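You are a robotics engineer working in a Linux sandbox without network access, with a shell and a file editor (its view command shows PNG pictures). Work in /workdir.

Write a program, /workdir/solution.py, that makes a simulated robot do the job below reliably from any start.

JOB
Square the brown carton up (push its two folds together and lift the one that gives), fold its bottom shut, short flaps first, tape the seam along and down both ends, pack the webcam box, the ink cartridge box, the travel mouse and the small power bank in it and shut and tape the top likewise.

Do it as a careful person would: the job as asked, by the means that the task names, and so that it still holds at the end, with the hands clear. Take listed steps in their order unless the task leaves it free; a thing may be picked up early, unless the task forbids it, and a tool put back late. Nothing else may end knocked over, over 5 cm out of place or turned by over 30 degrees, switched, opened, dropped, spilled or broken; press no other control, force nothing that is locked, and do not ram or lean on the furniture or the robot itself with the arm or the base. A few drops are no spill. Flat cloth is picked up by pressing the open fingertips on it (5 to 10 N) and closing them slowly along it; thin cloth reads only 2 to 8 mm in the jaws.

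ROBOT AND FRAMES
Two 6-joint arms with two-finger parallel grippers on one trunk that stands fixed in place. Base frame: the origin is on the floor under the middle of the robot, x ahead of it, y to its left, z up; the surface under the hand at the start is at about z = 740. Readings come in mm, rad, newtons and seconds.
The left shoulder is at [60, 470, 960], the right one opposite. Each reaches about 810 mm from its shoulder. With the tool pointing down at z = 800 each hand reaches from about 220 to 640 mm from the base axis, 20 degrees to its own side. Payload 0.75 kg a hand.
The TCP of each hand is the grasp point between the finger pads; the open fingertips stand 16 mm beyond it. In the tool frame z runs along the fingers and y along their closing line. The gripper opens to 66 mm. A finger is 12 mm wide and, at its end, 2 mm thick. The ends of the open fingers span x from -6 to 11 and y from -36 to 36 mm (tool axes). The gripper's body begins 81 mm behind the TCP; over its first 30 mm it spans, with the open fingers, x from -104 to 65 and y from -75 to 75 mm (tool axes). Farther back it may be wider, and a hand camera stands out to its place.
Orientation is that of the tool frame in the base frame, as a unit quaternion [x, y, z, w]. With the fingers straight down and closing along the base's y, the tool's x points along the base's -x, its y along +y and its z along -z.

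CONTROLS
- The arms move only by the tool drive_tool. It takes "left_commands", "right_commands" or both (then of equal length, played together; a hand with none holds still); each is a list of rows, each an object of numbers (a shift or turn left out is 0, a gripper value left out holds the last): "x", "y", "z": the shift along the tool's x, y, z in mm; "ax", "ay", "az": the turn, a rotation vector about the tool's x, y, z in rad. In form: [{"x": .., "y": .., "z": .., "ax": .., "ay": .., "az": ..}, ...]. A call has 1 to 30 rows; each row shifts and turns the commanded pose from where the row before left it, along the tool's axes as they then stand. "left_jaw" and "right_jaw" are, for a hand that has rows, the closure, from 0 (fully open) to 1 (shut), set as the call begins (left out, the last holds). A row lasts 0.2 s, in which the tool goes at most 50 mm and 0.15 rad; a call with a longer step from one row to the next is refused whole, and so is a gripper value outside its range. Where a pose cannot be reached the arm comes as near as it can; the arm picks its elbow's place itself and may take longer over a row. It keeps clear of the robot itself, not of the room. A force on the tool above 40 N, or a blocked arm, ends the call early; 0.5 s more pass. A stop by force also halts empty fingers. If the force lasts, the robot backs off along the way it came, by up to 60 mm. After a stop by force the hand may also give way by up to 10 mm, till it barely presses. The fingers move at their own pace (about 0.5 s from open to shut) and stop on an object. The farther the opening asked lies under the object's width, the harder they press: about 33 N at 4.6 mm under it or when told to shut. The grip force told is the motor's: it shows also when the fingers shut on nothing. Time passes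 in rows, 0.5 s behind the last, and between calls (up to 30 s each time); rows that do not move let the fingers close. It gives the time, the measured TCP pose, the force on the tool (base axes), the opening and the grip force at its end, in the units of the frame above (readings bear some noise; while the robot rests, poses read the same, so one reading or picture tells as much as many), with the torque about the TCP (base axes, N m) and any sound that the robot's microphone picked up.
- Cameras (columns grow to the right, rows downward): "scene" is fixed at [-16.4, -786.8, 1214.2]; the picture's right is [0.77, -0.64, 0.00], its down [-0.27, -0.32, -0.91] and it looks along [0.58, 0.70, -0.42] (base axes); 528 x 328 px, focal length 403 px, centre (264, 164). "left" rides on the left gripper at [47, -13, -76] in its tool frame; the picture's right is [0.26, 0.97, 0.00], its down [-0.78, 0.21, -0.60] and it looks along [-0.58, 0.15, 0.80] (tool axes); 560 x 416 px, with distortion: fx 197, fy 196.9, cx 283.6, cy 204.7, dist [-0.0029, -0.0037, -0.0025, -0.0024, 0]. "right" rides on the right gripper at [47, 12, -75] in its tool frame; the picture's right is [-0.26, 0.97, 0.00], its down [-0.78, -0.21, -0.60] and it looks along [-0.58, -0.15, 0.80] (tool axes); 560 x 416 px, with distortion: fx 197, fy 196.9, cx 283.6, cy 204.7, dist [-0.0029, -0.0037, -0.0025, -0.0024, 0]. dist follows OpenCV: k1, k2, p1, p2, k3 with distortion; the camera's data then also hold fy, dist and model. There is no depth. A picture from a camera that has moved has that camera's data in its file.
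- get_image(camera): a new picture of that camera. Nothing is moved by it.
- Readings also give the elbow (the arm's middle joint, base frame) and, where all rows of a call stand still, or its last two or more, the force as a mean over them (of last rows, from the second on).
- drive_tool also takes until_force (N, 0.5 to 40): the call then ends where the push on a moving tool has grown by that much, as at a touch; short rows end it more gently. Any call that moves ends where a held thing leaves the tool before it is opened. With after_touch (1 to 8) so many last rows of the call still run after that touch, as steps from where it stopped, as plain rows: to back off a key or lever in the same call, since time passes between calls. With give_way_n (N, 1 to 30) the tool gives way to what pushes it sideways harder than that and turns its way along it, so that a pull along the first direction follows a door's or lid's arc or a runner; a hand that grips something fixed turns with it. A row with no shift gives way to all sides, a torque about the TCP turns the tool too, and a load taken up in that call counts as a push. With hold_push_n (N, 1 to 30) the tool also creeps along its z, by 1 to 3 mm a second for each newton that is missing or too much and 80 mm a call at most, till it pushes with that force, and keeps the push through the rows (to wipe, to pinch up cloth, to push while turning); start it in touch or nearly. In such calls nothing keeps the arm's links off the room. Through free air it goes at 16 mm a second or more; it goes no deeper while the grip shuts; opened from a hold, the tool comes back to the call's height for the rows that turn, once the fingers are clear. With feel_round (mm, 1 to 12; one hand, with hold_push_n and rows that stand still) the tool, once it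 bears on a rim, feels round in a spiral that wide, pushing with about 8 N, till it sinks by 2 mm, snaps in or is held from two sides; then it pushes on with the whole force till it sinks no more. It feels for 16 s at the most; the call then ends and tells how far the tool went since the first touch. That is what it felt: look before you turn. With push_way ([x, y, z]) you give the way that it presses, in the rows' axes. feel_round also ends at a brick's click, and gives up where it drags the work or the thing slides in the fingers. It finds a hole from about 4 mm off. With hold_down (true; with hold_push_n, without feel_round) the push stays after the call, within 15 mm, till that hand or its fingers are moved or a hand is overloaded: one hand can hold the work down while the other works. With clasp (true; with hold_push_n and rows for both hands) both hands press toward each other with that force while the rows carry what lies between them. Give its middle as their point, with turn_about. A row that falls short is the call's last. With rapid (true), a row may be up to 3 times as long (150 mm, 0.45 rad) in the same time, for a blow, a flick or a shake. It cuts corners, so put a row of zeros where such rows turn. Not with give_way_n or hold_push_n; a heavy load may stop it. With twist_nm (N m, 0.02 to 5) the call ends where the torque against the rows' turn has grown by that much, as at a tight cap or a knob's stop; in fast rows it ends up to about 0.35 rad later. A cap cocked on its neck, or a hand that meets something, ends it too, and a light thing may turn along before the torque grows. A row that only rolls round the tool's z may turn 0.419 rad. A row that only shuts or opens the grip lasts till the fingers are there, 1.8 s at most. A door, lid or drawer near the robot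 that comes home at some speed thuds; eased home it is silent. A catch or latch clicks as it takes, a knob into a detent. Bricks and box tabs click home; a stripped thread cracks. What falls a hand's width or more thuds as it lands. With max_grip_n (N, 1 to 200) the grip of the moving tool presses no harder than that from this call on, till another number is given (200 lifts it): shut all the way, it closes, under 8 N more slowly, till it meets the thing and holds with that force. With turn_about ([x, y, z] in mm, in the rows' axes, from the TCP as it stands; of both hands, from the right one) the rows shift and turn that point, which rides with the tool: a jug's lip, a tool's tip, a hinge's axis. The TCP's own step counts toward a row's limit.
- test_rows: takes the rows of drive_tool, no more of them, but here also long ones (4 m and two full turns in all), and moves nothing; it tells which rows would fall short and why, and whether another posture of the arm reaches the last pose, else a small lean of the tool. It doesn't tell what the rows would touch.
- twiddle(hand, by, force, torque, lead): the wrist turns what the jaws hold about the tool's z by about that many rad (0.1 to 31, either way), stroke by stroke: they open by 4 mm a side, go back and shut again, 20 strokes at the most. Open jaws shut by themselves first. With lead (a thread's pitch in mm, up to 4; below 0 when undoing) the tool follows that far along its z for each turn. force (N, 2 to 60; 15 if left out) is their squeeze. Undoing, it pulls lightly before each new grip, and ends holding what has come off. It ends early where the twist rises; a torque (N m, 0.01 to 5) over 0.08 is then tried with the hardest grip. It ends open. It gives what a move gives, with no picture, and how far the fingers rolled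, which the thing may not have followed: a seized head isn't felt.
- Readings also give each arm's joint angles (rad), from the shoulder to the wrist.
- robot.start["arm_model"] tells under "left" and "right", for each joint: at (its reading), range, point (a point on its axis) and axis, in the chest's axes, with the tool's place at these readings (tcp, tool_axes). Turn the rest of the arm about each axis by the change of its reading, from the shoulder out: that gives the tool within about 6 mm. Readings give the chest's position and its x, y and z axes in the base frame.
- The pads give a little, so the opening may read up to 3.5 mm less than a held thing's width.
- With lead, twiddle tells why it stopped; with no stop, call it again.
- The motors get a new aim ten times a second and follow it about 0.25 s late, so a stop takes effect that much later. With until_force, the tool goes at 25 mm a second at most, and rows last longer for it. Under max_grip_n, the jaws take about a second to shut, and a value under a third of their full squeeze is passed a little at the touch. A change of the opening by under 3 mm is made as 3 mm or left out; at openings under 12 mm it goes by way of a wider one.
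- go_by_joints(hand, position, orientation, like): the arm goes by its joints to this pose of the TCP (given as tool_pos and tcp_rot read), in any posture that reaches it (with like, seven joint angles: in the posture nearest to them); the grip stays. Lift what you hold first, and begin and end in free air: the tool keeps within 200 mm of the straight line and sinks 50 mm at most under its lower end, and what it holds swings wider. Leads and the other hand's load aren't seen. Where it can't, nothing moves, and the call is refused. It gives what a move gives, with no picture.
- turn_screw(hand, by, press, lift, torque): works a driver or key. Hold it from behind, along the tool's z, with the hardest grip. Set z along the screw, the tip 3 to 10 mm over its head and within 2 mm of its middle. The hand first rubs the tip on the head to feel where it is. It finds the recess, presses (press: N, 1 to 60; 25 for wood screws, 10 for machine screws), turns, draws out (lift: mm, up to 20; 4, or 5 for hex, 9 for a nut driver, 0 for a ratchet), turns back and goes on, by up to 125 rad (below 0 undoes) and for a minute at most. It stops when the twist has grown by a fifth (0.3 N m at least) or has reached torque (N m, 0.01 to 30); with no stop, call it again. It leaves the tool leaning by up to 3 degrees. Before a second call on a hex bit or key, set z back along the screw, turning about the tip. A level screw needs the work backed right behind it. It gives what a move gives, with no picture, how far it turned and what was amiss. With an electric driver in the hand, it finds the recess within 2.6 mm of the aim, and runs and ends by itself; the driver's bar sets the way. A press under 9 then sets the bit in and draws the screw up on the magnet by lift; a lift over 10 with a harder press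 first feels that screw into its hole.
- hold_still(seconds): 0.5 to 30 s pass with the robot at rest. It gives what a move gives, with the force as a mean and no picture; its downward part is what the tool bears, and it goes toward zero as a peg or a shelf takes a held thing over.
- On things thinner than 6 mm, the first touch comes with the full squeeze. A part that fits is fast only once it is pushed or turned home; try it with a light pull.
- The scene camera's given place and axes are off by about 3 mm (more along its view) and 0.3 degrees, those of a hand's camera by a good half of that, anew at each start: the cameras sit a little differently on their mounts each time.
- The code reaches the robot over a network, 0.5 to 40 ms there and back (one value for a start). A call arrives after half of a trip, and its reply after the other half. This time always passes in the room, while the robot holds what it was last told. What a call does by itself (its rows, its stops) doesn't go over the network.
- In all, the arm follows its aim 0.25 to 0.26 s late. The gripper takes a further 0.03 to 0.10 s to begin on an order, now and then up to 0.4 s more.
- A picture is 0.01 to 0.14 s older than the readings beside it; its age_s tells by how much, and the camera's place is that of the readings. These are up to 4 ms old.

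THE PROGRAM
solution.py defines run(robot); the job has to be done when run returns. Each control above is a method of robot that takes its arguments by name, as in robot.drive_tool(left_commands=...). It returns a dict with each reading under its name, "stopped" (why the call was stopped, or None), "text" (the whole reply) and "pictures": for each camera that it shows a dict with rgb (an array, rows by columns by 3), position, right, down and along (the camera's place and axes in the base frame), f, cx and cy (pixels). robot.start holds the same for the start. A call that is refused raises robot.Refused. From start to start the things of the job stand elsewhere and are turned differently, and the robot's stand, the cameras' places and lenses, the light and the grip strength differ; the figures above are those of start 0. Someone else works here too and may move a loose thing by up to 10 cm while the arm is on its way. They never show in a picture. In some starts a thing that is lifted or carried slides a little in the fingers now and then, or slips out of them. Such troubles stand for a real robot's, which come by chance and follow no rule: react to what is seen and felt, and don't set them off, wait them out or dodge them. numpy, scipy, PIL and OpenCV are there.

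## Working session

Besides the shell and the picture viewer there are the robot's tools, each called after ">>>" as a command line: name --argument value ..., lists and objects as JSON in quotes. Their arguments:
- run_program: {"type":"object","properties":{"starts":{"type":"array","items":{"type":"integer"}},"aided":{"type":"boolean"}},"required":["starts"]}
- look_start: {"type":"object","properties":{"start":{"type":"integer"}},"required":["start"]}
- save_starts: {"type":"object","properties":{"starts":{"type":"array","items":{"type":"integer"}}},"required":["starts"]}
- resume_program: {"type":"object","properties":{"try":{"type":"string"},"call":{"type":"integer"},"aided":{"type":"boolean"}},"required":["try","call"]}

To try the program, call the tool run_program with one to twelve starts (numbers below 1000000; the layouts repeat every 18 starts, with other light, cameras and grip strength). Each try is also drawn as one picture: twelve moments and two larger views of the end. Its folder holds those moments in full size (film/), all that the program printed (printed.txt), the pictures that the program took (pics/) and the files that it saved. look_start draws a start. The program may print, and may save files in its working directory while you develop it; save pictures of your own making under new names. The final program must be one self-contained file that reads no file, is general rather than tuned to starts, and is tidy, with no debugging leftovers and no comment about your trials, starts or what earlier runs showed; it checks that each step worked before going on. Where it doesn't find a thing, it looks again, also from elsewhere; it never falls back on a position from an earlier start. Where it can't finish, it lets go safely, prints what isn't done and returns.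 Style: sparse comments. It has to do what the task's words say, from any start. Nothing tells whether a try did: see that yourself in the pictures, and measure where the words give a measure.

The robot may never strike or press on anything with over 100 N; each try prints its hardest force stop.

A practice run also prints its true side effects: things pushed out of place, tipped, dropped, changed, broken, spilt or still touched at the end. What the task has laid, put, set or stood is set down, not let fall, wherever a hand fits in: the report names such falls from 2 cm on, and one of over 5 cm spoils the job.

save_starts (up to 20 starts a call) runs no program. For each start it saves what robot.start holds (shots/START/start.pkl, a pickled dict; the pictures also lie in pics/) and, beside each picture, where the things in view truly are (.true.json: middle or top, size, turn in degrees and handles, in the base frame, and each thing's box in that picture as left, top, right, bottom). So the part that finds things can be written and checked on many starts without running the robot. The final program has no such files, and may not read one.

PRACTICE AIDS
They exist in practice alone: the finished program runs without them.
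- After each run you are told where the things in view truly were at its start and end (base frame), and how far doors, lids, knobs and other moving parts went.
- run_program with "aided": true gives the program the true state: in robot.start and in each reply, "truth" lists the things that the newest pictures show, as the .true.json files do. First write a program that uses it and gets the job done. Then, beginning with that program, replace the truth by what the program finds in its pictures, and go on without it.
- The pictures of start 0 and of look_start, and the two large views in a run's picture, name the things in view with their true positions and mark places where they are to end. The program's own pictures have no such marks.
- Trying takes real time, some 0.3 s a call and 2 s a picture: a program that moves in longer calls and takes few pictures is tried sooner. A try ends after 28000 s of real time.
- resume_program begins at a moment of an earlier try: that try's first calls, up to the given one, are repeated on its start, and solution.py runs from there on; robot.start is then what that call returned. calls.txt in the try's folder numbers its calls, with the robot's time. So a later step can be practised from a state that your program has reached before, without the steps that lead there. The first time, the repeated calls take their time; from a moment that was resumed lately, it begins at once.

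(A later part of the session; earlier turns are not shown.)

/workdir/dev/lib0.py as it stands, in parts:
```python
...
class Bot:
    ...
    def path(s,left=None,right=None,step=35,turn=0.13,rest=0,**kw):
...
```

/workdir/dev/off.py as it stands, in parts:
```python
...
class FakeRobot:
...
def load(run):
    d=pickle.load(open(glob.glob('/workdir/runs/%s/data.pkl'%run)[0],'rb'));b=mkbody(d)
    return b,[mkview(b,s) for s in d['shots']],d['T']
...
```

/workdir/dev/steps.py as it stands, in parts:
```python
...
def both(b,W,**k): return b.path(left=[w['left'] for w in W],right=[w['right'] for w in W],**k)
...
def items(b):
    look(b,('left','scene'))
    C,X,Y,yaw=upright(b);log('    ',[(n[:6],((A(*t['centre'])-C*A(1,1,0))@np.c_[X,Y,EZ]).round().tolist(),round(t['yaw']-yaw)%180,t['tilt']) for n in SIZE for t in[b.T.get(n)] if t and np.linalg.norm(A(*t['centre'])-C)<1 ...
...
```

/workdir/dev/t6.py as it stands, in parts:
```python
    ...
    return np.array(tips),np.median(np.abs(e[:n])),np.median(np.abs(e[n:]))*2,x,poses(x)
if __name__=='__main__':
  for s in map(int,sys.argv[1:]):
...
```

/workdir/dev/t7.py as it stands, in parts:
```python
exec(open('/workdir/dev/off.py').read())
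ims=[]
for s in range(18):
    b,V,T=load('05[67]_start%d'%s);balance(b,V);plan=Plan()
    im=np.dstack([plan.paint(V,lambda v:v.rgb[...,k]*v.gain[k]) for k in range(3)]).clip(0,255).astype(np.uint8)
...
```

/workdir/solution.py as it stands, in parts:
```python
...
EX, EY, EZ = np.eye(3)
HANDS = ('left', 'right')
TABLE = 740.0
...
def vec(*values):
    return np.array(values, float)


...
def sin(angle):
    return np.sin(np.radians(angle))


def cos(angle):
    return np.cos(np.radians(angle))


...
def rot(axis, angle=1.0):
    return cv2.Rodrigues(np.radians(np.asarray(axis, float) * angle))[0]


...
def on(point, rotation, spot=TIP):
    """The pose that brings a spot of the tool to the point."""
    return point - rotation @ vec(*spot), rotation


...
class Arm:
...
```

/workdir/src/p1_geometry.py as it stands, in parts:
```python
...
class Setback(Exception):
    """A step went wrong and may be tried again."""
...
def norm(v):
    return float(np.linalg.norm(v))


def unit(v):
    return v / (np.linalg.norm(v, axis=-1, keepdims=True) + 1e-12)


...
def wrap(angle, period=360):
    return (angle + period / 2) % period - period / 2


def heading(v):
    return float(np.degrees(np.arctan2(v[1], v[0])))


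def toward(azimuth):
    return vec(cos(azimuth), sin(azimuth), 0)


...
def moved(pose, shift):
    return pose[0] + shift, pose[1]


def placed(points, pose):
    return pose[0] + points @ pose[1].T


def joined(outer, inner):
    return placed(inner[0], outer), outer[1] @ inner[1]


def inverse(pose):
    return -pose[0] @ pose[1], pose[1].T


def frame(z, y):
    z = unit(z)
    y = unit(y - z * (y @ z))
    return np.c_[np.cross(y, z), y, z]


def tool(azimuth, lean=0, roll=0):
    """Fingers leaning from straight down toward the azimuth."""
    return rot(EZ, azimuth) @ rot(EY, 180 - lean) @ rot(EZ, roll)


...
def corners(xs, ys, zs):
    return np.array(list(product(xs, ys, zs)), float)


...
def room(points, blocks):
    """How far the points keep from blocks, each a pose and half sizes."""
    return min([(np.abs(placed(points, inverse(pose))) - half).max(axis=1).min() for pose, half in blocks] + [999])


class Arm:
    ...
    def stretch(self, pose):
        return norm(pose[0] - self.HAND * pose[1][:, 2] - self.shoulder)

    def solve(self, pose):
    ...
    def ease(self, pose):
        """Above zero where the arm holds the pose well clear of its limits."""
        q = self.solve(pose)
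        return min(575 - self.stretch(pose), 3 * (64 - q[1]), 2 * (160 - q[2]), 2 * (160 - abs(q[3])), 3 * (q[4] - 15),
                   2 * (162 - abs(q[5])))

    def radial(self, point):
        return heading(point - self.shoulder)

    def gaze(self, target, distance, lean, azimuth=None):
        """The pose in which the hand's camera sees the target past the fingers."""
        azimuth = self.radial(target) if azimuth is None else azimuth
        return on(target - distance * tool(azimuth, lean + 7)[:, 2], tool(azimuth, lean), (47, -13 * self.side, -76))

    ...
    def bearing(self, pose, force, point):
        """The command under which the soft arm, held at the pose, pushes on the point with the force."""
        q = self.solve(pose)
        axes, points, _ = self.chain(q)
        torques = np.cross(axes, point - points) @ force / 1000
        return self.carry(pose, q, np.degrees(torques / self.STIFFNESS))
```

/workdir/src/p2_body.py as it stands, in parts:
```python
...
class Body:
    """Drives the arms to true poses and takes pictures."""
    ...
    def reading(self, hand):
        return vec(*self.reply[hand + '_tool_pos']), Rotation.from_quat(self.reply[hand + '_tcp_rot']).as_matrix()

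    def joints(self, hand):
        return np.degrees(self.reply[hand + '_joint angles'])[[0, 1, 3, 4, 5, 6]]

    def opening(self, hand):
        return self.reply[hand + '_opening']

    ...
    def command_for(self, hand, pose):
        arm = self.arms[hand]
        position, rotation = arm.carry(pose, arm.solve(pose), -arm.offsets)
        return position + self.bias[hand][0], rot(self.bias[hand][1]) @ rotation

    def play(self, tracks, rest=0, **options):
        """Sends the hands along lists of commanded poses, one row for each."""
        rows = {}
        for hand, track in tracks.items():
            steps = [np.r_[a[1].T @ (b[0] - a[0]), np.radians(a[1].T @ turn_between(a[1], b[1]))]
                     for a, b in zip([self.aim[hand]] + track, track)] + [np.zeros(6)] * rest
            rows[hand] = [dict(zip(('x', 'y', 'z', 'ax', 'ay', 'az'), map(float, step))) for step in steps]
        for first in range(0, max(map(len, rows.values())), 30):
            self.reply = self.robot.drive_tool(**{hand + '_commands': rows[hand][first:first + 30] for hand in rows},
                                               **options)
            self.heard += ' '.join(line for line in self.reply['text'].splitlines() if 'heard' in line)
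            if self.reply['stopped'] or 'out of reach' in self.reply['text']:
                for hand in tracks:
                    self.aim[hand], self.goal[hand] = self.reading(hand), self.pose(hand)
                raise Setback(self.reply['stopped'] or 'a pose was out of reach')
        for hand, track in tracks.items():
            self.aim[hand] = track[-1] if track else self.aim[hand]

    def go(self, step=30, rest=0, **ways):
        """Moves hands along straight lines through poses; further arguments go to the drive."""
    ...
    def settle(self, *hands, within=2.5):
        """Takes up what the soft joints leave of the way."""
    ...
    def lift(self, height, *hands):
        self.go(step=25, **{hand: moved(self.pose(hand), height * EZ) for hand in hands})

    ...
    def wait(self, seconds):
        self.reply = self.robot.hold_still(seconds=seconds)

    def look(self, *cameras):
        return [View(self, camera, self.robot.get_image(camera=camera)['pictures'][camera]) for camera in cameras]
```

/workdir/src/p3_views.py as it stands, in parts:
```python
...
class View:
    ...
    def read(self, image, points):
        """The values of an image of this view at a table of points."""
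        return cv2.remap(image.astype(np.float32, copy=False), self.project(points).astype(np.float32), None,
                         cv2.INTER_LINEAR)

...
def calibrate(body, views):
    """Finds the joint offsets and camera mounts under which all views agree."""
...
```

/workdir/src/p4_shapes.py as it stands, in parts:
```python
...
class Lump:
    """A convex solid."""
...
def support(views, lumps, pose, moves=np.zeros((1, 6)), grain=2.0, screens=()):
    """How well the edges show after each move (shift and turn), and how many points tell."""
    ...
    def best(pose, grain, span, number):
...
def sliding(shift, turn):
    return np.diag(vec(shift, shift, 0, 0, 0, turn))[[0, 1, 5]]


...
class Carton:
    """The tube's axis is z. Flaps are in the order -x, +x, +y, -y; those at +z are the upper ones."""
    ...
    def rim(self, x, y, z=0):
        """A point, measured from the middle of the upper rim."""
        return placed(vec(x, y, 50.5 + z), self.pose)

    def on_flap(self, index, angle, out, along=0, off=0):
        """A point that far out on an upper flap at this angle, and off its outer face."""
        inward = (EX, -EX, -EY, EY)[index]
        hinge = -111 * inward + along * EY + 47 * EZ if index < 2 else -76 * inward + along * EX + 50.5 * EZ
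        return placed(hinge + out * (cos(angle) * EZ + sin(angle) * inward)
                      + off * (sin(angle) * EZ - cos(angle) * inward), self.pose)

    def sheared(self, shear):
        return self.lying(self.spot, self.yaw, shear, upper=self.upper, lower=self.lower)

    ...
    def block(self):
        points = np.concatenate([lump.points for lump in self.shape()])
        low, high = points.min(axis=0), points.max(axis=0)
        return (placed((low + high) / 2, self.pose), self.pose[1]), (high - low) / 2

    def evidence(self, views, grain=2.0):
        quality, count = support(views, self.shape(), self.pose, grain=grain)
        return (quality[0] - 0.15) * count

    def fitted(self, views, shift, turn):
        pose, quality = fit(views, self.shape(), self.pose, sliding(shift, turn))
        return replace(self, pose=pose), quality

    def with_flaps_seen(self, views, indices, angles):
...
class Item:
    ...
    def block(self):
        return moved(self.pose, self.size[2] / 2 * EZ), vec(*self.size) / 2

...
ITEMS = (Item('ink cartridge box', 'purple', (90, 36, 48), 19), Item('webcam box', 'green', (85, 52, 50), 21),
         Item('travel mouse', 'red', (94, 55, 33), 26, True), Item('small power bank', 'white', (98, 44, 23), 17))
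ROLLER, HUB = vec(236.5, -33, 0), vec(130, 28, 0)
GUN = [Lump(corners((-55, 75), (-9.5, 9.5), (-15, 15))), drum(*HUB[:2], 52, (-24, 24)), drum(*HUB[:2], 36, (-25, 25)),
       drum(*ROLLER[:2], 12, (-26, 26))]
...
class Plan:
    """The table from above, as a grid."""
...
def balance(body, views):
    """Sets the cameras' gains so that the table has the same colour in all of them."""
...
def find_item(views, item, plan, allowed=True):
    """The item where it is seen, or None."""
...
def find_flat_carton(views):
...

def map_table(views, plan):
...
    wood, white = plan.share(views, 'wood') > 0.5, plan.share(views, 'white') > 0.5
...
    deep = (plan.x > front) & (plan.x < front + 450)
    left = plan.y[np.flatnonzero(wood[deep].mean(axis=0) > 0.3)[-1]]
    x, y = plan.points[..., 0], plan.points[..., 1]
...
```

View /workdir/v/a.png

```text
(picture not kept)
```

```bash
cd /workdir; python - <<'EOF'
p='src/p4_shapes.py';s=open(p).read()
a=s.index("def map_table")
s=s[:a]+'''def map_table(views, plan):
    """The wooden top's front edge and left edge, and the cells that show a bare top."""
    wood, white = plan.share(views, 'wood') > 0.5, plan.share(views, 'white') > 0.5
    front = plan.x[np.argmax(wood[:, (plan.y > -700) & (plan.y < 100)].mean(axis=1) > 0.6)]
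    deep = (plan.x > front) & (plan.x < front + 450)
    left = plan.y[np.flatnonzero(wood[deep].mean(axis=0) > 0.3)[-1]]
    x, y = plan.points[..., 0], plan.points[..., 1]
    return front, left, (x > front) & ((wood & (y < left)) | (white & (y > left + 15)))
'''
open(p,'w').write(s)
EOF
cat > src/p5_steps.py <<'EOF'


# ---------------------------------------------------------------- the steps

SURVEY = ((300, 400, 1120, -45, 45, 0), (330, 470, 1100, 0, 14, 0), (300, 190, 1100, -5, 24, 0),
          (400, 260, 1100, -20, 8, 75), (420, 150, 1050, -40, 20, 0), (420, 200, 1070, -55, 22, -75),
          (480, 380, 1080, -90, 35, 0), (330, 300, 1100, -15, 8, 0), (400, 260, 1020, -35, 48, 0))
CAMERAS = HANDS + ('scene',)
FRONT_OF_TIP, BACK_OF_TIP = (-4, 0, 16), (9, 0, 16)
WORK_YAW = -30


class Workplace:
    """Knows where things are and looks for them."""

    def __init__(self, robot):
        self.body = Body(robot)
        self.left, self.right = self.body.arms.values()
        self.plan = Plan()
        self.carton = self.gun = self.station = self.bare = self.wooden = None
        self.items = {}

    def survey(self):
        views = self.body.look('scene')
        for x, y, z, azimuth, lean, roll in SURVEY:
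            self.body.travel(left=(vec(x, y, z), tool(azimuth, lean, roll)), left_jaw=0, right_jaw=0,
                             right=(vec(x, -y - 50, z), tool(-azimuth, lean, -roll)))
            views += self.body.look(*HANDS)
        views += self.body.look('scene')
        calibrate(self.body, views)
        self.take_stock(views)

    def take_stock(self, views):
        balance(self.body, views)
        front, left, self.bare = map_table(views, self.plan)
        self.wooden = (self.plan.points[..., 0] > front) & (self.plan.points[..., 1] < left)
        self.station = vec(max(375, front + 100), -15, TABLE)
        self.items = {item.name: find_item(views, item, self.plan, self.wooden) for item in ITEMS}
        self.carton, self.gun = find_flat_carton(views), find_gun(views, self.plan)
        if any(thing is None for thing in [self.carton, self.gun, *self.items.values()]):
            raise Setback('not all things are found')
        for item in self.items.values():
            self.bare |= self.wooden & (np.linalg.norm(self.plan.points - item.pose[0], axis=2) < 80)

    def travel(self, **ways):
        self.body.obstacles = [self.carton.block()]
        self.body.travel(**ways)

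    def watch(self, *hands):
        """Takes hands back to where they see the carton, and gives all cameras' views."""
        self.travel(**{hand: self.body.arms[hand].gaze(self.carton.pose[0], 430, 35) for hand in hands},
                    **{hand + '_jaw': 0 for hand in hands})
        return self.body.look(*CAMERAS)

    def locate(self, views, *guesses, shift=35, turn=14):
        """Takes the guess at the carton's state that the views bear out best."""
        for widening in (1, 3):
            found = [guess.fitted(views, widening * shift, widening * turn) for guess in guesses or [self.carton]]
            carton, quality = max(found, key=lambda result: result[0].evidence(views))
            if quality > 0.27:
                self.carton = carton
                return carton
        raise Setback('the carton is not as expected')

    def see_shear(self, views, shears):
        for _ in range(2):
            self.locate(views, max((self.carton.sheared(shear) for shear in shears), key=lambda guess: support(
                views, guess.shape(), guess.pose, np.outer(range(-30, 31, 6), np.r_[guess.pose[1][:, 0], 0, 0, 0]),
                5)[0].max()), shift=30, turn=8)
            shears = [shear for shear in self.carton.shear + np.arange(-9, 10, 3) if shear > 1]
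        return self.carton.shear

    def see_flaps(self, views, indices, angles=range(-10, 131, 7)):
        self.locate(views)
        self.carton = self.carton.with_flaps_seen(views, indices, angles)
        self.locate(views, shift=6, turn=3)
        return min(self.carton.upper[index] for index in indices)

    def see_item(self, name, views, reach):
        item = self.items[name]
        near = np.linalg.norm(self.plan.points - item.pose[0], axis=2) < reach
        item = find_item(views, item, self.plan, near)
        if item is not None:
            self.items[name] = item
        return item

    def search_item(self, name):
        """Looks for an item from above, then from other sides and farther afield."""
        spot, views = self.items[name].pose[0], []
        for distance, lean, swing, reach in ((290, 12, 0, 140), (380, 20, -45, 200), (420, 30, 0, 450)):
            poses = [self.left.gaze(spot, distance, lean + more, self.left.radial(spot) + swing) for more in (0, 10, 22)]
            self.travel(left=max(poses, key=lambda pose: min(10, self.left.ease(pose))), left_jaw=0)
            views += self.body.look(*CAMERAS)
            if self.see_item(name, views, reach):
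                return self.items[name]
        raise Setback(f'the {name} is not found')


class Handling(Workplace):
    """Moves the things that are to be packed."""

    PACKING_PITCH = 25

    def blocks_but(self, name):
        return [item.block() for item in self.items.values() if item.name != name]

    def grip_merit(self, item, pose):
        points = placed(HAND_POINTS, pose)
        return min(self.left.ease(pose), self.left.ease(moved(pose, 150 * EZ)),
                   4 * room(points, self.blocks_but(item.name)), 2 * (room(points, [self.carton.block()]) - 5), 40)

    def best_grip(self, item, pitches=(10, 0, 25, 38)):
        return max(((self.grip_merit(item, item.grip(pitch, turn)), item.grip(pitch, turn))
                    for pitch in pitches for turn in (0, 180)), key=lambda option: option[0])

    def is_parked(self, item):
        """Out of the way of the work on the carton, and where it can be taken for packing."""
        outline = placed(corners(*((-size / 2, size / 2) for size in item.size)), item.pose)
        aside = np.abs(outline[:, 0] - self.station[0])
        return ((outline[:, 1] > np.interp(aside, (110, 170), (240, 170))).all()
                and self.best_grip(item, [self.PACKING_PITCH])[0] > 8)

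    def parking_for(self, item):
        """A free place for the item, as the turn and shift that take it there with the hand."""
        bare = cv2.distanceTransform(self.bare.astype(np.uint8), cv2.DIST_L2, 5) * self.plan.CELL
        spots = self.plan.points[::4, ::4][bare[::4, ::4] > item.size[1] / 2 + 4]
        on_white = spots[:, 1] > self.plan.y[self.wooden.any(axis=0)][-1]
        costs = np.linalg.norm(spots - vec(430, 270, TABLE), axis=1) + 150 * on_white * (item.colour == 'white')
        others = [other for other in self.items.values() if other.name != item.name]
        for spot in spots[np.argsort(costs)[:700]]:
            for yaw in (-90, -65, -115, 0):
                parked = replace(item, pose=(spot, rot(EZ, yaw)))
                ends = placed(corners((-1, -0.5, 0, 0.5, 1), (-1, 0, 1), (0,)) * item.size / 2, parked.pose)
                cells = np.round((ends[:, :2] - (self.plan.x[0], self.plan.y[0])) / self.plan.CELL).astype(int)
                if (cells < bare.shape).all() and bare[cells[:, 0], cells[:, 1]].min() > 6 \
                        and room(ends + 10 * EZ, [other.block() for other in others]) > 38 and self.is_parked(parked):
                    yield parked

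    def pick(self, name, pitches=(10, 0, 25, 38)):
        """Takes an item up, and gives its pose in the hand."""
        body = self.body
        for _ in range(5):
            item = self.search_item(name)
            merit, grip = self.best_grip(item, pitches)
            if merit < -25:
                raise Setback(f'the hand does not get at the {name}')
            self.travel(left=moved(grip, 130 * EZ))
            for height in (item.bite + 22, 0):
                body.go(left=moved(grip, height * EZ), step=14, rest=1)
                if height:
                    body.settle('left')
                seen = self.see_item(name, body.look(*CAMERAS), 45)
                if seen is None or norm(seen.pose[0] - item.pose[0]) > 18:
                    break
                turn = wrap(heading(seen.pose[1][:, 0]) - heading(item.pose[1][:, 0]), 180)
                grip = seen.pose[0] + rot(EZ, turn) @ (grip[0] - item.pose[0]), rot(EZ, turn) @ grip[1]
                item = seen
                if height:
                    body.go(left=moved(grip, height * EZ), rest=1)
                    body.settle('left', within=1.5)
            else:
                body.grip('left', 0, 20)
                if abs(body.opening('left') - item.size[1]) < 7:
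                    position, rotation = joined(inverse(body.pose('left')), item.pose)
                    body.load['left'] = placed(item.shape()[0].points, (position, rotation))
                    body.go(left=moved(grip, 130 * EZ), step=22)
                    return position * (1, 0, 1), rotation
                body.grip('left', 66)
            body.go(left=moved(grip, 130 * EZ), step=22)
        raise Setback(f'the {name} could not be gripped')

    def check_held(self, name):
        if self.body.opening('left') < self.items[name].size[1] - 12:
            raise Setback(f'the {name} has slipped out')

    def park(self, name):
        body = self.body
        held = self.pick(name)
        for parked in self.parking_for(self.items[name]):
            poses = [joined((parked.pose[0], parked.pose[1] @ rot(EZ, turn)), inverse(held)) for turn in (0, 180)]
            pose = max(poses, key=lambda pose: self.grip_merit(parked, pose))
            if self.grip_merit(parked, pose) > 0:
                break
        else:
            parked, pose = self.items[name], joined(self.items[name].pose, inverse(held))
        self.travel(left=moved(pose, 110 * EZ))
        self.items[name] = parked
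        self.check_held(name)
        body.go(left=moved(pose, 25 * EZ), step=20, rest=1)
        body.settle('left')
        body.go(left=moved(pose, -4 * EZ), step=10, rest=1)
        body.grip('left', 66)
        body.load['left'] = np.zeros((0, 3))
        body.go(left=moved(pose, 120 * EZ), step=22)

    def clear_table(self):
        self.watch('right')
        for _ in range(2 * len(self.items)):
            astray = [item for item in self.items.values() if not self.is_parked(item)]
            if not astray:
                return
            item = max(astray, key=lambda item: self.best_grip(item)[0] + item.pose[0][1] / 50)
            self.park(item.name)
            self.search_item(item.name)
        raise Setback('the things are still in the way')

    def stow(self, name, x, tilt, floor):
        """Sets an item down in the carton, across it, with the hand tilted away from the nearer end."""
        body = self.body
        carton = self.locate(self.watch('left'))
        if self.best_grip(self.search_item(name), [self.PACKING_PITCH])[0] < 0:
            self.park(name)
        held = self.pick(name, [self.PACKING_PITCH])
        along, across = carton.pose[1].T[:2]

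        def pose(x, y, z, tilt):
            return carton.rim(x, y, z), rot(across, -tilt) @ tool(carton.yaw - 90, self.PACKING_PITCH)

        self.travel(left=pose(0, 150, 190, 10))
        body.go(left=[pose(0, -10, 175, 10), pose(0, -15, 135, 10)], step=25, rest=1)
        self.check_held(name)
        down = pose(x, -30, floor - 98 - (tool(0, self.PACKING_PITCH) @ held[0])[2] + 20 * sin(tilt), tilt)
        above = moved(down, (carton.rim(0, 0, 40)[2] - down[0][2]) * (EZ - 0.5 * sin(tilt) * along))
        body.go(left=above, step=15, rest=1)
        body.settle('left')
        body.go(left=down, step=10, rest=1)
        self.check_held(name)
        body.grip('left', min(66, self.items[name].size[1] + 8), 20)
        body.load['left'] = np.zeros((0, 3))
        body.go(left=[above, pose(0, -15, 150, 10)], step=20)
        self.items[name] = replace(self.items[name], pose=(carton.rim(x, -22, floor - 98), rot(EZ, carton.yaw + 90)))

    def pack(self):
        ink, webcam, mouse, bank = self.items
        for name, x, tilt, base in ((ink, -16, 0, None), (webcam, 48, 14, None), (mouse, 48, 14, webcam),
                                    (bank, -12, 0, ink)):
            if name not in self.packed:
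                self.stow(name, x, tilt, self.items[base].size[2] if base else 0)
                self.packed.add(name)


class Shaping(Workplace):
    """Opens the carton up and turns it about."""

    def leaning(self, arm, point):
        """Shut fingers on a point, as upright as the arm's reach lets them be."""
        return max((on(point, tool(arm.radial(point), lean), BACK_OF_TIP) for lean in (15, 22, 29, 35)),
                   key=lambda pose: min(15, arm.ease(pose)))

    def drag(self, goal):
        """Slides the flat carton along under the fingertips."""
        for _ in range(5):
            start, turn = self.carton.spot, wrap(-90 - self.carton.yaw)
            if norm(goal - start) < 20 and abs(turn) < 5:
                return
            spots, shift = {'left': -85, 'right': 95}, goal - start
            if self.left.ease(self.leaning(self.left, start - 85 * toward(self.carton.yaw))) < 0:
                spots, shift, turn = {'right': 0}, shift * max(0.4, 1 - 60 / norm(shift)), 0

            def poses(share, height):
                along = toward(self.carton.yaw + share ** 2 * turn)
                return {hand: self.leaning(self.body.arms[hand], start + share * shift + x * along + height * EZ)
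                        for hand, x in spots.items()}

            self.travel(**poses(0, 70), **{hand + '_jaw': 1 for hand in spots})
            self.body.go(step=15, rest=1, **poses(0, -4))
            self.body.go(step=15, rest=1, **{hand: [poses(share, -4)[hand] for share in (0.3, 0.55, 0.8, 1)]
                                             for hand in spots})
            self.body.go(**poses(1, 70))
            self.carton = Carton.lying(start + shift, self.carton.yaw + turn, 2)
            self.locate(self.watch(*HANDS), shift=45, turn=16)
        raise Setback('the flat carton does not slide to its place')

    def stop_finger(self, lean, depth=8):
        along = toward(self.carton.yaw)
        return on(self.carton.spot - 122 * along - depth * EZ, tool(self.carton.yaw, lean, -90))

    def pop(self, lean):
        """Pushes the folds together, harder each time, and lifts the right one till it gives."""
        body, flat = self.body, self.carton

        def finger(overlap, height):
            return on(flat.spot + (268 - overlap) * toward(flat.yaw) + height * EZ, tool(flat.yaw + 190, lean),
                      BACK_OF_TIP)

        self.travel(left=moved(self.stop_finger(30), 75 * EZ), right=finger(-12, 65), left_jaw=1, right_jaw=1)
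        body.settle(*HANDS)
        body.go(left=self.stop_finger(30), right=finger(-12, -4), step=15, rest=1)
        for overlap in (26, 34, 42, 52):
            body.go(right=[finger(overlap - 8, 0), finger(overlap - 3, 18), finger(overlap, 33)], step=8, rest=3)
            views = body.look(*CAMERAS)
            self.carton = max((flat.sheared(shear) for shear in range(2, 40, 3)), key=lambda c: c.evidence(views, 3))
            if self.carton.shear > 7:
                return True
            body.go(right=[finger(-5, 30), finger(-10, -4)], step=15)
        body.lift(70, *HANDS)
        self.carton = flat
        return False

    def raise_walls(self):
        """Leads the fold up its arc, then bends the walls past square so that they spring back to it."""
        body, yaw = self.body, self.carton.yaw
        along = toward(yaw)

        def finger(angle, push, down=0):
            wall = cos(angle) * along + sin(angle) * EZ
            point = self.carton.spot + 110 * along + 3 * EZ + (150 - down) * wall
            return on(point - push * unit(220 * along + 150 * wall), tool(yaw + 190, 33), FRONT_OF_TIP)

        def presser(angle, height):
            point = self.carton.spot + (30 + 150 * cos(angle)) * along + (6 + 150 * sin(angle) + height) * EZ
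            return on(point, tool(yaw, 25, -90))

        for angle, push, lean in ((20, 28, 30), (35, 26, 33), (50, 24, 38), (65, 22, 44), (78, 20, 48), (90, 18, 50)):
            if angle > self.carton.shear:
                body.go(left=self.stop_finger(lean, 6), right=finger(angle, push), step=8, rest=1)
        body.go(right=finger(92, 12, 10), step=8, rest=1)
        aside = self.carton.spot - 180 * along
        body.go(left=[on(aside + 40 * EZ, tool(yaw, 45, -90)), on(aside - 20 * along + 200 * EZ, tool(yaw, 30, -90))])
        if self.see_shear(body.look(*CAMERAS), range(2, 100, 7)) < 60:
            raise Setback('the walls have not risen')
        body.go(left=[presser(92, 30), presser(94, -26)], step=14, rest=1)
        body.go(right=finger(87, -60, -40), step=15)
        for angle in (105, 120, 138):
            body.go(left=presser(angle, -24 + 0.35 * (angle - 105)), step=10, rest=1)
        body.wait(1.5)
        body.go(left=[presser(angle, -14) for angle in (120, 105, 90)], step=7, rest=1)
        body.go(left=presser(90, 70))

    def square_up(self):
        for lean in (33, 28, 38, 33, 30, 36):
            if self.see_shear(self.watch(*HANDS), range(2, 115, 7)) > 76:
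                return
            if self.carton.shear < 12:
                self.carton = self.carton.sheared(2)
                self.drag(vec(max(380, self.station[0] - 10), -20, TABLE))
                if not self.pop(lean):
                    continue
            self.raise_walls()
        raise Setback('the carton does not open')

    def stand(self, end):
        """Pinches the topmost flap at one end of the lying carton and sets the carton on its other end."""
        body, lying = self.body, self.carton
        along, outward = lying.pose[1][:, 0], end * lying.pose[1][:, 2]
        hinge = lying.pose[0] + 77 * sin(lying.shear) * EZ + 75 * cos(lying.shear) * along + 50.5 * outward
        standing = Carton.standing(self.station, WORK_YAW, taped=end > 0)
        foot = standing.pose[0][2] - TABLE

        def pinch(bend, lean, back=0):
            flap = cos(bend) * outward + sin(bend) * EZ
            fingers = sin(lean) * along - cos(lean) * flap
            return hinge + 50 * flap - back * fingers, frame(fingers, np.cross(along, fingers))

        def carried(share, lift=25, back=0):
            turn = rot(EZ, share ** 1.3 * wrap(WORK_YAW - lying.yaw)) @ rot(np.cross(outward, EZ), 90 * share)
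            centre = lying.pose[0] + share * (standing.pose[0] - lying.pose[0]) - 30 * sin(180 * share) * EX
            centre[2] = TABLE + 77 * cos(90 * share) + foot * sin(90 * share) + lift
            position, rotation = pinch(20 - 18 * share, 22 + 10 * share, back)
            return centre + turn @ (position - lying.pose[0]), turn @ rotation

        self.travel(left=pinch(20, 22, 70), left_jaw=0)
        body.settle('left')
        body.go(left=pinch(20, 22), step=18, rest=1)
        body.grip('left', 0)
        body.go(left=[carried(share) for share in (0.15, 0.3, 0.45, 0.6, 0.8, 1)], step=22, rest=2)
        body.settle('left', within=6)
        body.go(left=carried(1, -2), step=8, rest=1)
        body.grip('left', 40)
        body.go(left=carried(1, 0, 90), step=20)
        self.carton = standing
        self.locate(self.watch(*HANDS))

    def tip_over(self):
        """Squeezes the standing carton between the hands and lays it on its long wall."""
        body, start = self.body, self.carton
        goal = self.station + vec(15, -15, 0)

        def poses(spot, yaw, angle, gap=0, force=0, height=150, lift=0):
            away = toward(yaw - 90)
            normal, up = cos(angle) * away - sin(angle) * EZ, sin(angle) * away + cos(angle) * EZ
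            point = spot + (76.5 - 1.5 * min(angle, 60)) * away + height * up + lift * EZ
            left, right = point - (153 + gap) * normal - 8 * up, point + gap * normal
            lean = np.interp(angle, (0, 45, 68, 86), (55, 78, 78, 56))
            return {'left': self.left.bearing(on(left, tool(yaw - 90, 45)), force * normal, left),
                    'right': self.right.bearing(on(right, tool(90, lean), FRONT_OF_TIP), -force * normal, right)}

        def through(*stages, **options):
            body.go(**{hand: [stage[hand] for stage in stages] for hand in HANDS}, **options)

        self.travel(**poses(start.spot, start.yaw, 0, 50, lift=80), left_jaw=0, right_jaw=1)
        through(poses(start.spot, start.yaw, 0, 14), rest=1)
        body.settle(*HANDS)
        through(poses(start.spot, start.yaw, 0, force=6), step=8, rest=1)
        through(*(poses(start.spot + share * (goal - start.spot), start.yaw * (1 - share), 0, force=6)
                  for share in (0.5, 1)), step=12, rest=1)
        for angle in (15, 30, 45, 60):
            through(poses(goal, 0, angle - 7, force=6), poses(goal, 0, angle, force=6), step=12, rest=1)
        through(poses(goal, 0, 66, force=2), dict(poses(goal, 0, 72), left=poses(goal, 0, 70, 40)['left']), step=15)
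        body.go(right=[poses(goal, 0, angle, height=height)['right'] for angle, height in ((80, 160), (86, 195))],
                step=15)
        body.go(right=moved(poses(goal, 0, 86, height=215)['right'], 120 * EZ))
        self.carton = Carton.lying(goal - 113 * EY, 0, lower=(90,) * 4)
        self.locate(self.watch(*HANDS), shift=50, turn=20)


class Closing(Workplace):
    """Folds the flaps at the upper end."""

    def short_flap_finger(self, index, angle, out=50, off=0):
        carton, side = self.carton, (-1, 1)[index]
        tilt = rot(carton.pose[1][:, 1], side * np.interp(angle, (80, 165), (18, 2)))
        return on(carton.on_flap(index, angle, out, 8 * side, off), tilt @ tool(carton.yaw + 90 * side, 12))

    def fold_short_flaps(self, far_limit):
        """Bends them in well past flat, as far as there is room, since they spring back."""
        body = self.body

        def fingers(angles, out=50, off=0):
            return {'left': [self.short_flap_finger(0, angle, out, off) for angle in angles],
                    'right': [self.short_flap_finger(1, min(angle, far_limit), out, off) for angle in angles]}

        rest = [self.carton.upper[0], self.carton.upper[1]]
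        self.travel(left=self.short_flap_finger(0, rest[0] / 2, 115, 35), left_jaw=1,
                    right=self.short_flap_finger(1, rest[1] / 2, 115, 35), right_jaw=1)
        body.go(left=self.short_flap_finger(0, rest[0], 52, 22), right=self.short_flap_finger(1, rest[1], 52, 22), rest=1)
        body.settle(*HANDS)
        for angles in ((10, 30, 55), (80, 105), (125, 145), (168,)):
            if angles[-1] > min(rest):
                body.go(**fingers([angle for angle in angles if angle > min(rest)]), step=12, rest=1)
        body.wait(4)
        leaving = fingers((130, 85))
        for hand in HANDS if far_limit > 150 else ['left']:
            leaving[hand].append(self.short_flap_finger(HANDS.index(hand), 40, 150))
        body.go(**{hand: way for hand, way in leaving.items() if len(way) > 2}, step=20)
        self.carton = replace(self.carton, upper=(87, 87) + self.carton.upper[2:])

    def long_flap_finger(self, hand, x, inward, height):
        side, azimuth = (1, -65) if hand == 'left' else (-1, 85)
        return on(self.carton.rim(x, side * (76 - inward), height), tool(self.carton.yaw + azimuth, 36, -90 * side))

    def fold_long_flaps(self, **places):
        """Pushes level at first, so that the flap turns rather than the carton, and then down."""
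        self.body.go(rest=1, **{hand: [self.long_flap_finger(hand, x, -38, 112), self.long_flap_finger(hand, x, -22, 53)]
                                for hand, x in places.items()})
        self.body.settle(*places)
        for inward, height in ((20, 53), (45, 51), (61, 40), (59, 15), (51, -17)):
            self.body.go(step=12, rest=1, **{hand: self.long_flap_finger(hand, x, inward, height)
                                             for hand, x in places.items()})

    def straddle(self, x):
        """While the right hand keeps its flap down, the left one comes to hold both."""
        body = self.body

        def fingers(angle, off):
            return on(self.carton.on_flap(2, angle, 42, -50, off), tool(self.carton.yaw - 10, 35), (9, 33, 16))

        body.go(left=[self.long_flap_finger('left', x, 35, 50), self.long_flap_finger('left', x, 10, 95)])
        body.go(left=fingers(30, 75), left_jaw=0, rest=1)
        self.carton = replace(self.carton, upper=self.carton.upper[:2] + (45, 88))
        views = body.look(*CAMERAS)
        self.see_flaps(views, [2, 3], range(0, 95, 7))
        if self.carton.upper[3] < 70 or self.carton.upper[2] < 20:
            raise Setback('the long flaps have not folded')
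        body.settle('left')
        body.go(left=[fingers(35, 25), fingers(65, 0), fingers(90, -22)], step=15, rest=1)
        body.go(right=self.long_flap_finger('right', 50, 40, 80))
        self.carton = replace(self.carton, upper=(90, 90, 88, 88))
        if self.see_flaps(self.watch('right'), [2, 3], range(20, 95, 7)) < 75:
            raise Setback('the long flaps are not held down')

    def close_empty(self):
        for _ in range(3):
            if self.see_flaps(self.watch(*HANDS), [0, 1]) > 80:
                break
            self.fold_short_flaps(168)
        else:
            raise Setback('the short flaps do not stay down')
        self.travel(left_jaw=1, right_jaw=1, **{hand: self.long_flap_finger(hand, 48, -38, 125) for hand in HANDS})
        self.fold_long_flaps(left=48, right=48)
        self.straddle(48)

    def close_packed(self):
        """The far short flap has no room to be bent in, so it is held down till a long flap lies on it."""
        self.see_flaps(self.watch(*HANDS), [0, 1, 2, 3])
        self.fold_short_flaps(110)
        self.body.go(left=self.long_flap_finger('left', -20, -38, 125))
        self.fold_long_flaps(left=-20)
        self.body.lift(105, 'right')
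        self.body.go(right=self.long_flap_finger('right', 55, -38, 125), rest=1)
        self.carton = replace(self.carton, upper=(87, 87, 88, 0))
        if self.see_flaps(self.body.look(*CAMERAS), [2], range(0, 95, 7)) < 65:
            raise Setback('a long flap is caught on the short ones')
        self.fold_long_flaps(right=55)
        self.straddle(-20)


class Taping(Workplace):
    """Works the tape gun, which hangs from the right hand."""

    PINCH = vec(44, 0, -12)

    def in_hand(self, pivot):
        """The gun's pose in the hand once it has swung down about the pinch."""
        rotation = rot(EY, -pivot) @ np.diag(vec(1, -1, -1))
        return -rotation @ self.PINCH, rotation

    def grip_on_gun(self):
        point, yaw = placed(self.PINCH, self.gun), heading(self.gun[1][:, 0])
        poses = [(point, tool(yaw + 180 + skew)) for skew in (0, 3, -3, 6, -6, 9, -9, 12, -12, 15, -15)]
        return next(pose for pose in poses if abs(self.right.solve(self.body.command_for('right', pose))[5]) < 171)

    def see_gun(self):
        self.travel(right=self.right.gaze(placed(vec(90, 0, 0), self.gun), 330, 8), right_jaw=0)
        gun = find_gun(self.body.look(*CAMERAS), self.plan)
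        if gun is None:
            raise Setback('the tape gun is not found')
        self.gun = gun

    def take_gun(self):
        body = self.body
        self.see_gun()
        for _ in range(3):
            self.travel(right=moved(self.grip_on_gun(), 100 * EZ))
            body.go(right=moved(self.grip_on_gun(), 55 * EZ), rest=1)
            body.settle('right')
            gun, quality = fit(body.look('right', 'scene'), GUN, self.gun, sliding(12, 5))
            if quality > 0.3:
                self.gun = gun
                break
            body.lift(100, 'right')
            self.see_gun()
        grip = self.grip_on_gun()
        body.go(right=moved(grip, 35 * EZ), step=12, rest=1)
        body.settle('right', within=1.5)
        body.go(right=grip, step=10, rest=1)
        body.settle('right')
        body.grip('right', 0)
        if body.opening('right') < 10:
            raise Setback('the tape gun is not in the hand')
        self.held = self.in_hand(46)
        body.load['right'] = placed(np.concatenate([lump.points for lump in GUN]), self.held)
        body.go(right=moved(grip, 270 * EZ), step=25)
        self.travel(right=(vec(400, -400, 1080), tool(20)))
        self.travel(right=self.roller_at(150, 110, 0))

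    def see_gun_in_hand(self, views, pivots):
        hand = self.body.pose('right')
        guesses = [joined(hand, self.in_hand(pivot)) for pivot in pivots] + [joined(hand, self.held)]
        gun = max(guesses, key=lambda pose: support(views, GUN, pose, grain=7)[0][0])
        shape = [Lump(lump.points - self.PINCH) for lump in GUN]
        gun = placed(self.PINCH, gun), gun[1]
        screens = [Lump(placed(lump.points, joined(inverse(gun), self.carton.pose))) for lump in self.carton.shape()]
        x, y, z = gun[1].T
        freedom = np.r_[np.c_[[12 * x, 3 * y, 9 * z], np.zeros((3, 3))], np.c_[np.zeros((3, 3)), [3 * x, 6 * y, 3 * z]]]
        gun, quality = fit(views, shape, gun, freedom, screens)
        if quality < 0.2 or self.body.opening('right') < 10:
            raise Setback('the tape gun is not seen in the hand')
        self.held = joined(inverse(hand), (placed(-self.PINCH, gun), gun[1]))

    def roller_at(self, x, z, lean, push=(0, 0), y=0):
        """The hand's pose with the roller over the seam, the handle leaning ahead, and pushing so."""
        along, across, _ = self.carton.pose[1].T
        point, force = self.carton.rim(x, y, z), push[0] * along + push[1] * EZ
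        gun = on(point, rot(across, -lean) @ np.c_[-EZ, along, -across], ROLLER)
        pose = joined(gun, inverse(self.held))
        give = placed(placed(point, inverse(pose)), self.right.bearing(pose, force, point)) - point
        return moved(pose, give - 0.4 * (give @ across) * across)

    def roller(self):
        """Where the roller is, measured from the middle of the upper rim."""
        point = placed(ROLLER, joined(self.body.pose('right'), self.held))
        return placed(point, inverse(self.carton.pose)) - 50.5 * EZ

    def roll(self, *stages, step=12):
        """Leads the roller on, and steers it back to the seam."""
        self.body.go(right=[self.roller_at(*stage) for stage in stages], step=step, rest=1)
        shift, turn = self.body.bias['right']
        self.body.bias['right'] = shift - 0.6 * np.clip(self.roller()[1], -8, 8) * self.carton.pose[1][:, 1], turn

    def tack(self):
        """A short strip holds the flaps, so that the left hand can leave the seam."""
        body = self.body
        self.see_gun_in_hand(body.look(*CAMERAS), range(10, 70, 4))
        body.go(right=[self.roller_at(130, 70, 0), self.roller_at(98, 38, 5)], step=22, rest=1)
        body.settle('right')
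        self.see_gun_in_hand(body.look(*CAMERAS), [])
        body.go(right=self.roller_at(98, 30, 5), rest=1)
        body.settle('right')
        body.heard = ''
        self.roll((98, 12, 5, (0, -14)))
        self.roll((20, 12, 8, (0, -14)))
        body.go(right=[self.roller_at(30, 40, 5), self.roller_at(110, 130, 0)], step=22)
        if 'rip' not in body.heard:
            raise Setback('the tape has not taken')

    def hold_beside_seam(self):
        body = self.body
        body.lift(50, 'left')

        def finger(y, z):
            return on(self.carton.rim(0, y, z), tool(self.carton.yaw - 70, 38, -90))

        body.go(left=finger(56, 60), left_jaw=1, rest=1)
        if self.see_flaps(body.look(*CAMERAS), [2, 3], range(20, 95, 7)) < 65:
            raise Setback('the tape does not hold the flaps')
        body.go(left=finger(56, 18), rest=1)
        body.settle('left')
        body.go(left=finger(62, -16), step=10, rest=1)

    def tape_seam(self):
        """Up the far end, along the seam and down the near end."""
        body = self.body
        body.go(right=[self.roller_at(155, 60, 0), self.roller_at(152, -45, 0)], step=22, rest=1)
        body.settle('right')
        body.heard = ''
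        self.roll((124, -52, 0, (-8, 0)))
        self.roll((124, -5, 0, (-8, 0)))
        self.roll((124, 22, 0, (-4, 0)), (100, 12, 4, (0, -15)))
        for x, lean in ((35, 8), (-35, 14), (-104, 20)):
            self.roll((x, 12, lean, (0, -15)))
        self.roll((-132, 10, 38), (-135, -14, 60))
        for z in (-14, -34, -56):
            self.roll((-124, z, 64, (10, 0)))
        body.go(right=[self.roller_at(*stage) for stage in ((-160, -35, 55), (-215, 0, 40), (-190, 80, 15))], step=22)
        body.lift(60, 'left')

    def return_gun(self):
        body = self.body
        grip = self.grip_on_gun()
        along = self.gun[1][:, 0]
        pivot = np.degrees(np.arctan2(self.held[1][2, 0], self.held[1][0, 0]))

        def lowered(angle):
            return moved(grip, 190 * ((1 - cos(angle)) * along + sin(angle) * EZ))

        body.go(right=self.roller_at(60, 130, 0))
        self.travel(right=(vec(400, -400, 1080), tool(20)))
        self.travel(right=moved(lowered(pivot), 90 * EZ))
        body.go(right=moved(lowered(pivot), 35 * EZ), rest=1)
        body.settle('right')
        body.go(right=[lowered(angle) for angle in np.linspace(pivot, 0, 6)], step=15, rest=1)
        body.grip('right', 66)
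        body.load['right'] = np.zeros((0, 3))
        self.held = None
        body.go(right=moved(grip, 110 * EZ))

    def seal(self):
        self.take_gun()
        self.tack()
        self.hold_beside_seam()
        self.tape_seam()
        self.watch('left')
        self.return_gun()
        self.locate(self.watch('right'))
EOF
cat > src/p6_job.py <<'EOF'


class Job(Handling, Shaping, Closing, Taping):

    def __init__(self, robot):
        super().__init__(robot)
        self.packed, self.held = set(), None

    def steps(self):
        return [('survey', self.survey), ('clear', self.clear_table), ('square', self.square_up),
                ('stand', lambda: self.stand(-1)), ('close', self.close_empty), ('seal', self.seal),
                ('tip', self.tip_over), ('stand2', lambda: self.stand(1)), ('pack', self.pack),
                ('close2', self.close_packed), ('seal2', self.seal)]
EOF
cat > dev/dry2.py <<'EOF'
exec(open('/workdir/dev/off.py').read())
import traceback
class Kin:
    def __init__(s,start):
        s.start=dict(start);s.r=dict(start);s.arms={h:Arm(h) for h in HANDS};s.Q={h:[] for h in HANDS};s.t=0;s.job=None;s.gap=999
    def drive_tool(s,**kw):
        r=dict(s.r,stopped=None,text='heard: rip');P={}
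        for h in HANDS:
            p=vec(*r[h+'_tool_pos']),Rotation.from_quat(r[h+'_tcp_rot']).as_matrix();P[h]=[p]
            for row in kw.get(h+'_commands',[]):
                d=vec(*row.values());assert norm(d[:3])<=50 and norm(d[3:])<=.15,d
                p=p[0]+p[1]@d[:3],p[1]@rot(np.degrees(d[3:]));q=s.arms[h].solve(p);s.Q[h].append(np.r_[q,s.arms[h].stretch(p),placed(HAND_POINTS,p)[:,2].min()-740]);P[h].append(p)
            r[h+'_tool_pos']=p[0];r[h+'_tcp_rot']=Rotation.from_matrix(p[1]).as_quat();r[h+'_joint angles']=np.radians(np.insert(s.arms[h].solve(p),2,0))
            if h+'_jaw' in kw: r[h+'_opening']=max(66*(1-kw[h+'_jaw']),s.w if h=='left' else 19)
        n=max(map(len,P.values()));s.t+=.5+.2*(n-1)
        for i in range(0,n,2):
            a,b=(placed(HAND_POINTS[::4],P[h][min(i,len(P[h])-1)]) for h in HANDS)
            if norm(a.mean(0)-b.mean(0))<330: s.gap=min(s.gap,np.linalg.norm(a[:,None]-b[None],axis=2).min())
        s.r=r;return r
    def hold_still(s,seconds): s.t+=seconds;return s.r
    def report(s,tag):
        o=[]
        for h,Q in s.Q.items():
            if Q: Q=np.array(Q);o.append('%s q2<%.0f q3<%.0f q4 %.0f..%.0f q5>%.0f q6 %.0f..%.0f str %.0f low %.0f jump %.0f'%(h[0],Q[:,1].max(),Q[:,2].max(),Q[:,3].min(),Q[:,3].max(),Q[:,4].min(),Q[:,5].min(),Q[:,5].max(),Q[:,6].max(),Q[:,7].min(),np.abs(np.diff(Q[:,:6],axis=0)).max() if len(Q)>1 else 0))
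        print('%-17s t%4.0f gap %3.0f'%(tag,s.t,s.gap),' | '.join(o));s.Q={h:[] for h in HANDS};s.gap=999
class Dry(Job):
    def locate(s,views,*g,**k):
        s.carton=g[0] if g else s.carton;return s.carton
    def see_shear(s,views,shears): return s.carton.shear
    def see_flaps(s,views,idx,angles=0): return min(s.carton.upper[i] for i in idx)
    def see_item(s,name,views,reach): s.body.robot.w=s.items[name].size[1];return s.items[name]
    def see_gun_in_hand(s,*a): pass
    def pop(s,lean):
        Job.pop(s,lean);s.carton=s.carton.sheared(10);return True
    def raise_walls(s):
        s.see_shear=lambda *a:85;Job.raise_walls(s);s.carton=s.carton.sheared(85)
def mk(st,verbose):
    f='/workdir/v/stock%d.pkl'%st
    b,V,T=load('05[67]_start%d'%st) if not os.path.exists(f) else (None,)*3
    if b:
        j=Job(FakeRobot(b.reply));j.body=b;j.take_stock(V);pickle.dump(({k:v for k,v in j.__dict__.items() if k not in('body','left','right')},b.reply),open(f,'wb'))
    d,rep=pickle.load(open(f,'rb'));k=Kin(rep);k.w=0;j=Dry(k);j.__dict__.update(d);j.body.look=lambda *c:[];j.body.SAG=np.zeros(3)
    for n in verbose:
        def wrapf(f,n=n):
            def g(*a,**kw):
                k.report('  ..') if any(k.Q.values()) and 0 else None
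                r=f(*a,**kw);k.report(' '+n);return r
            return g
        setattr(j,n,wrapf(getattr(j,n)))
    return j,k
if __name__=='__main__':
    upto=sys.argv[1]
    for st in map(int,sys.argv[2:]):
        j,k=mk(st,'drag pop stow fold_short_flaps fold_long_flaps take_gun tack hold_beside_seam tape_seam'.split() if upto=='seal2' else ['drag']);print('start',st)
        find_gun=lambda *a:j.gun
        fit=lambda v,l,p,*a:(p,1)
        Carton.evidence=lambda s,*a:s.shear
        for n,f in j.steps()[1:]:
            try: f()
            except Exception as e: print(n,'FAILED',traceback.format_exc()[-600:]);break
            k.report(n)
            if n=='clear': print('    ',[(i.name[:3],i.pose[0][:2].round().tolist(),round(heading(i.pose[1][:,0]))) for i in j.items.values()])
            if n==upto: break
EOF
export OMP_NUM_THREADS=1 OPENBLAS_NUM_THREADS=1; time python dev/dry2.py seal2 0
```

```text
start 0
clear FAILED Traceback (most recent call last):
  File "/workdir/dev/dry2.py", line 59, in <module>
    try: f()
         ~^^
  File "/workdir/src/p5_steps.py", line 203, in clear_table
    self.park(item.name)
    ~~~~~~~~~^^^^^^^^^^^
  File "/workdir/src/p5_steps.py", line 178, in park
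    held = self.pick(name)
  File "/workdir/src/p5_steps.py", line 146, in pick
    raise Setback(f'the hand does not get at the {name}')
Setback: the hand does not get at the webcam box

real	0m16.662s
user	0m16.068s
sys	0m0.464s
```

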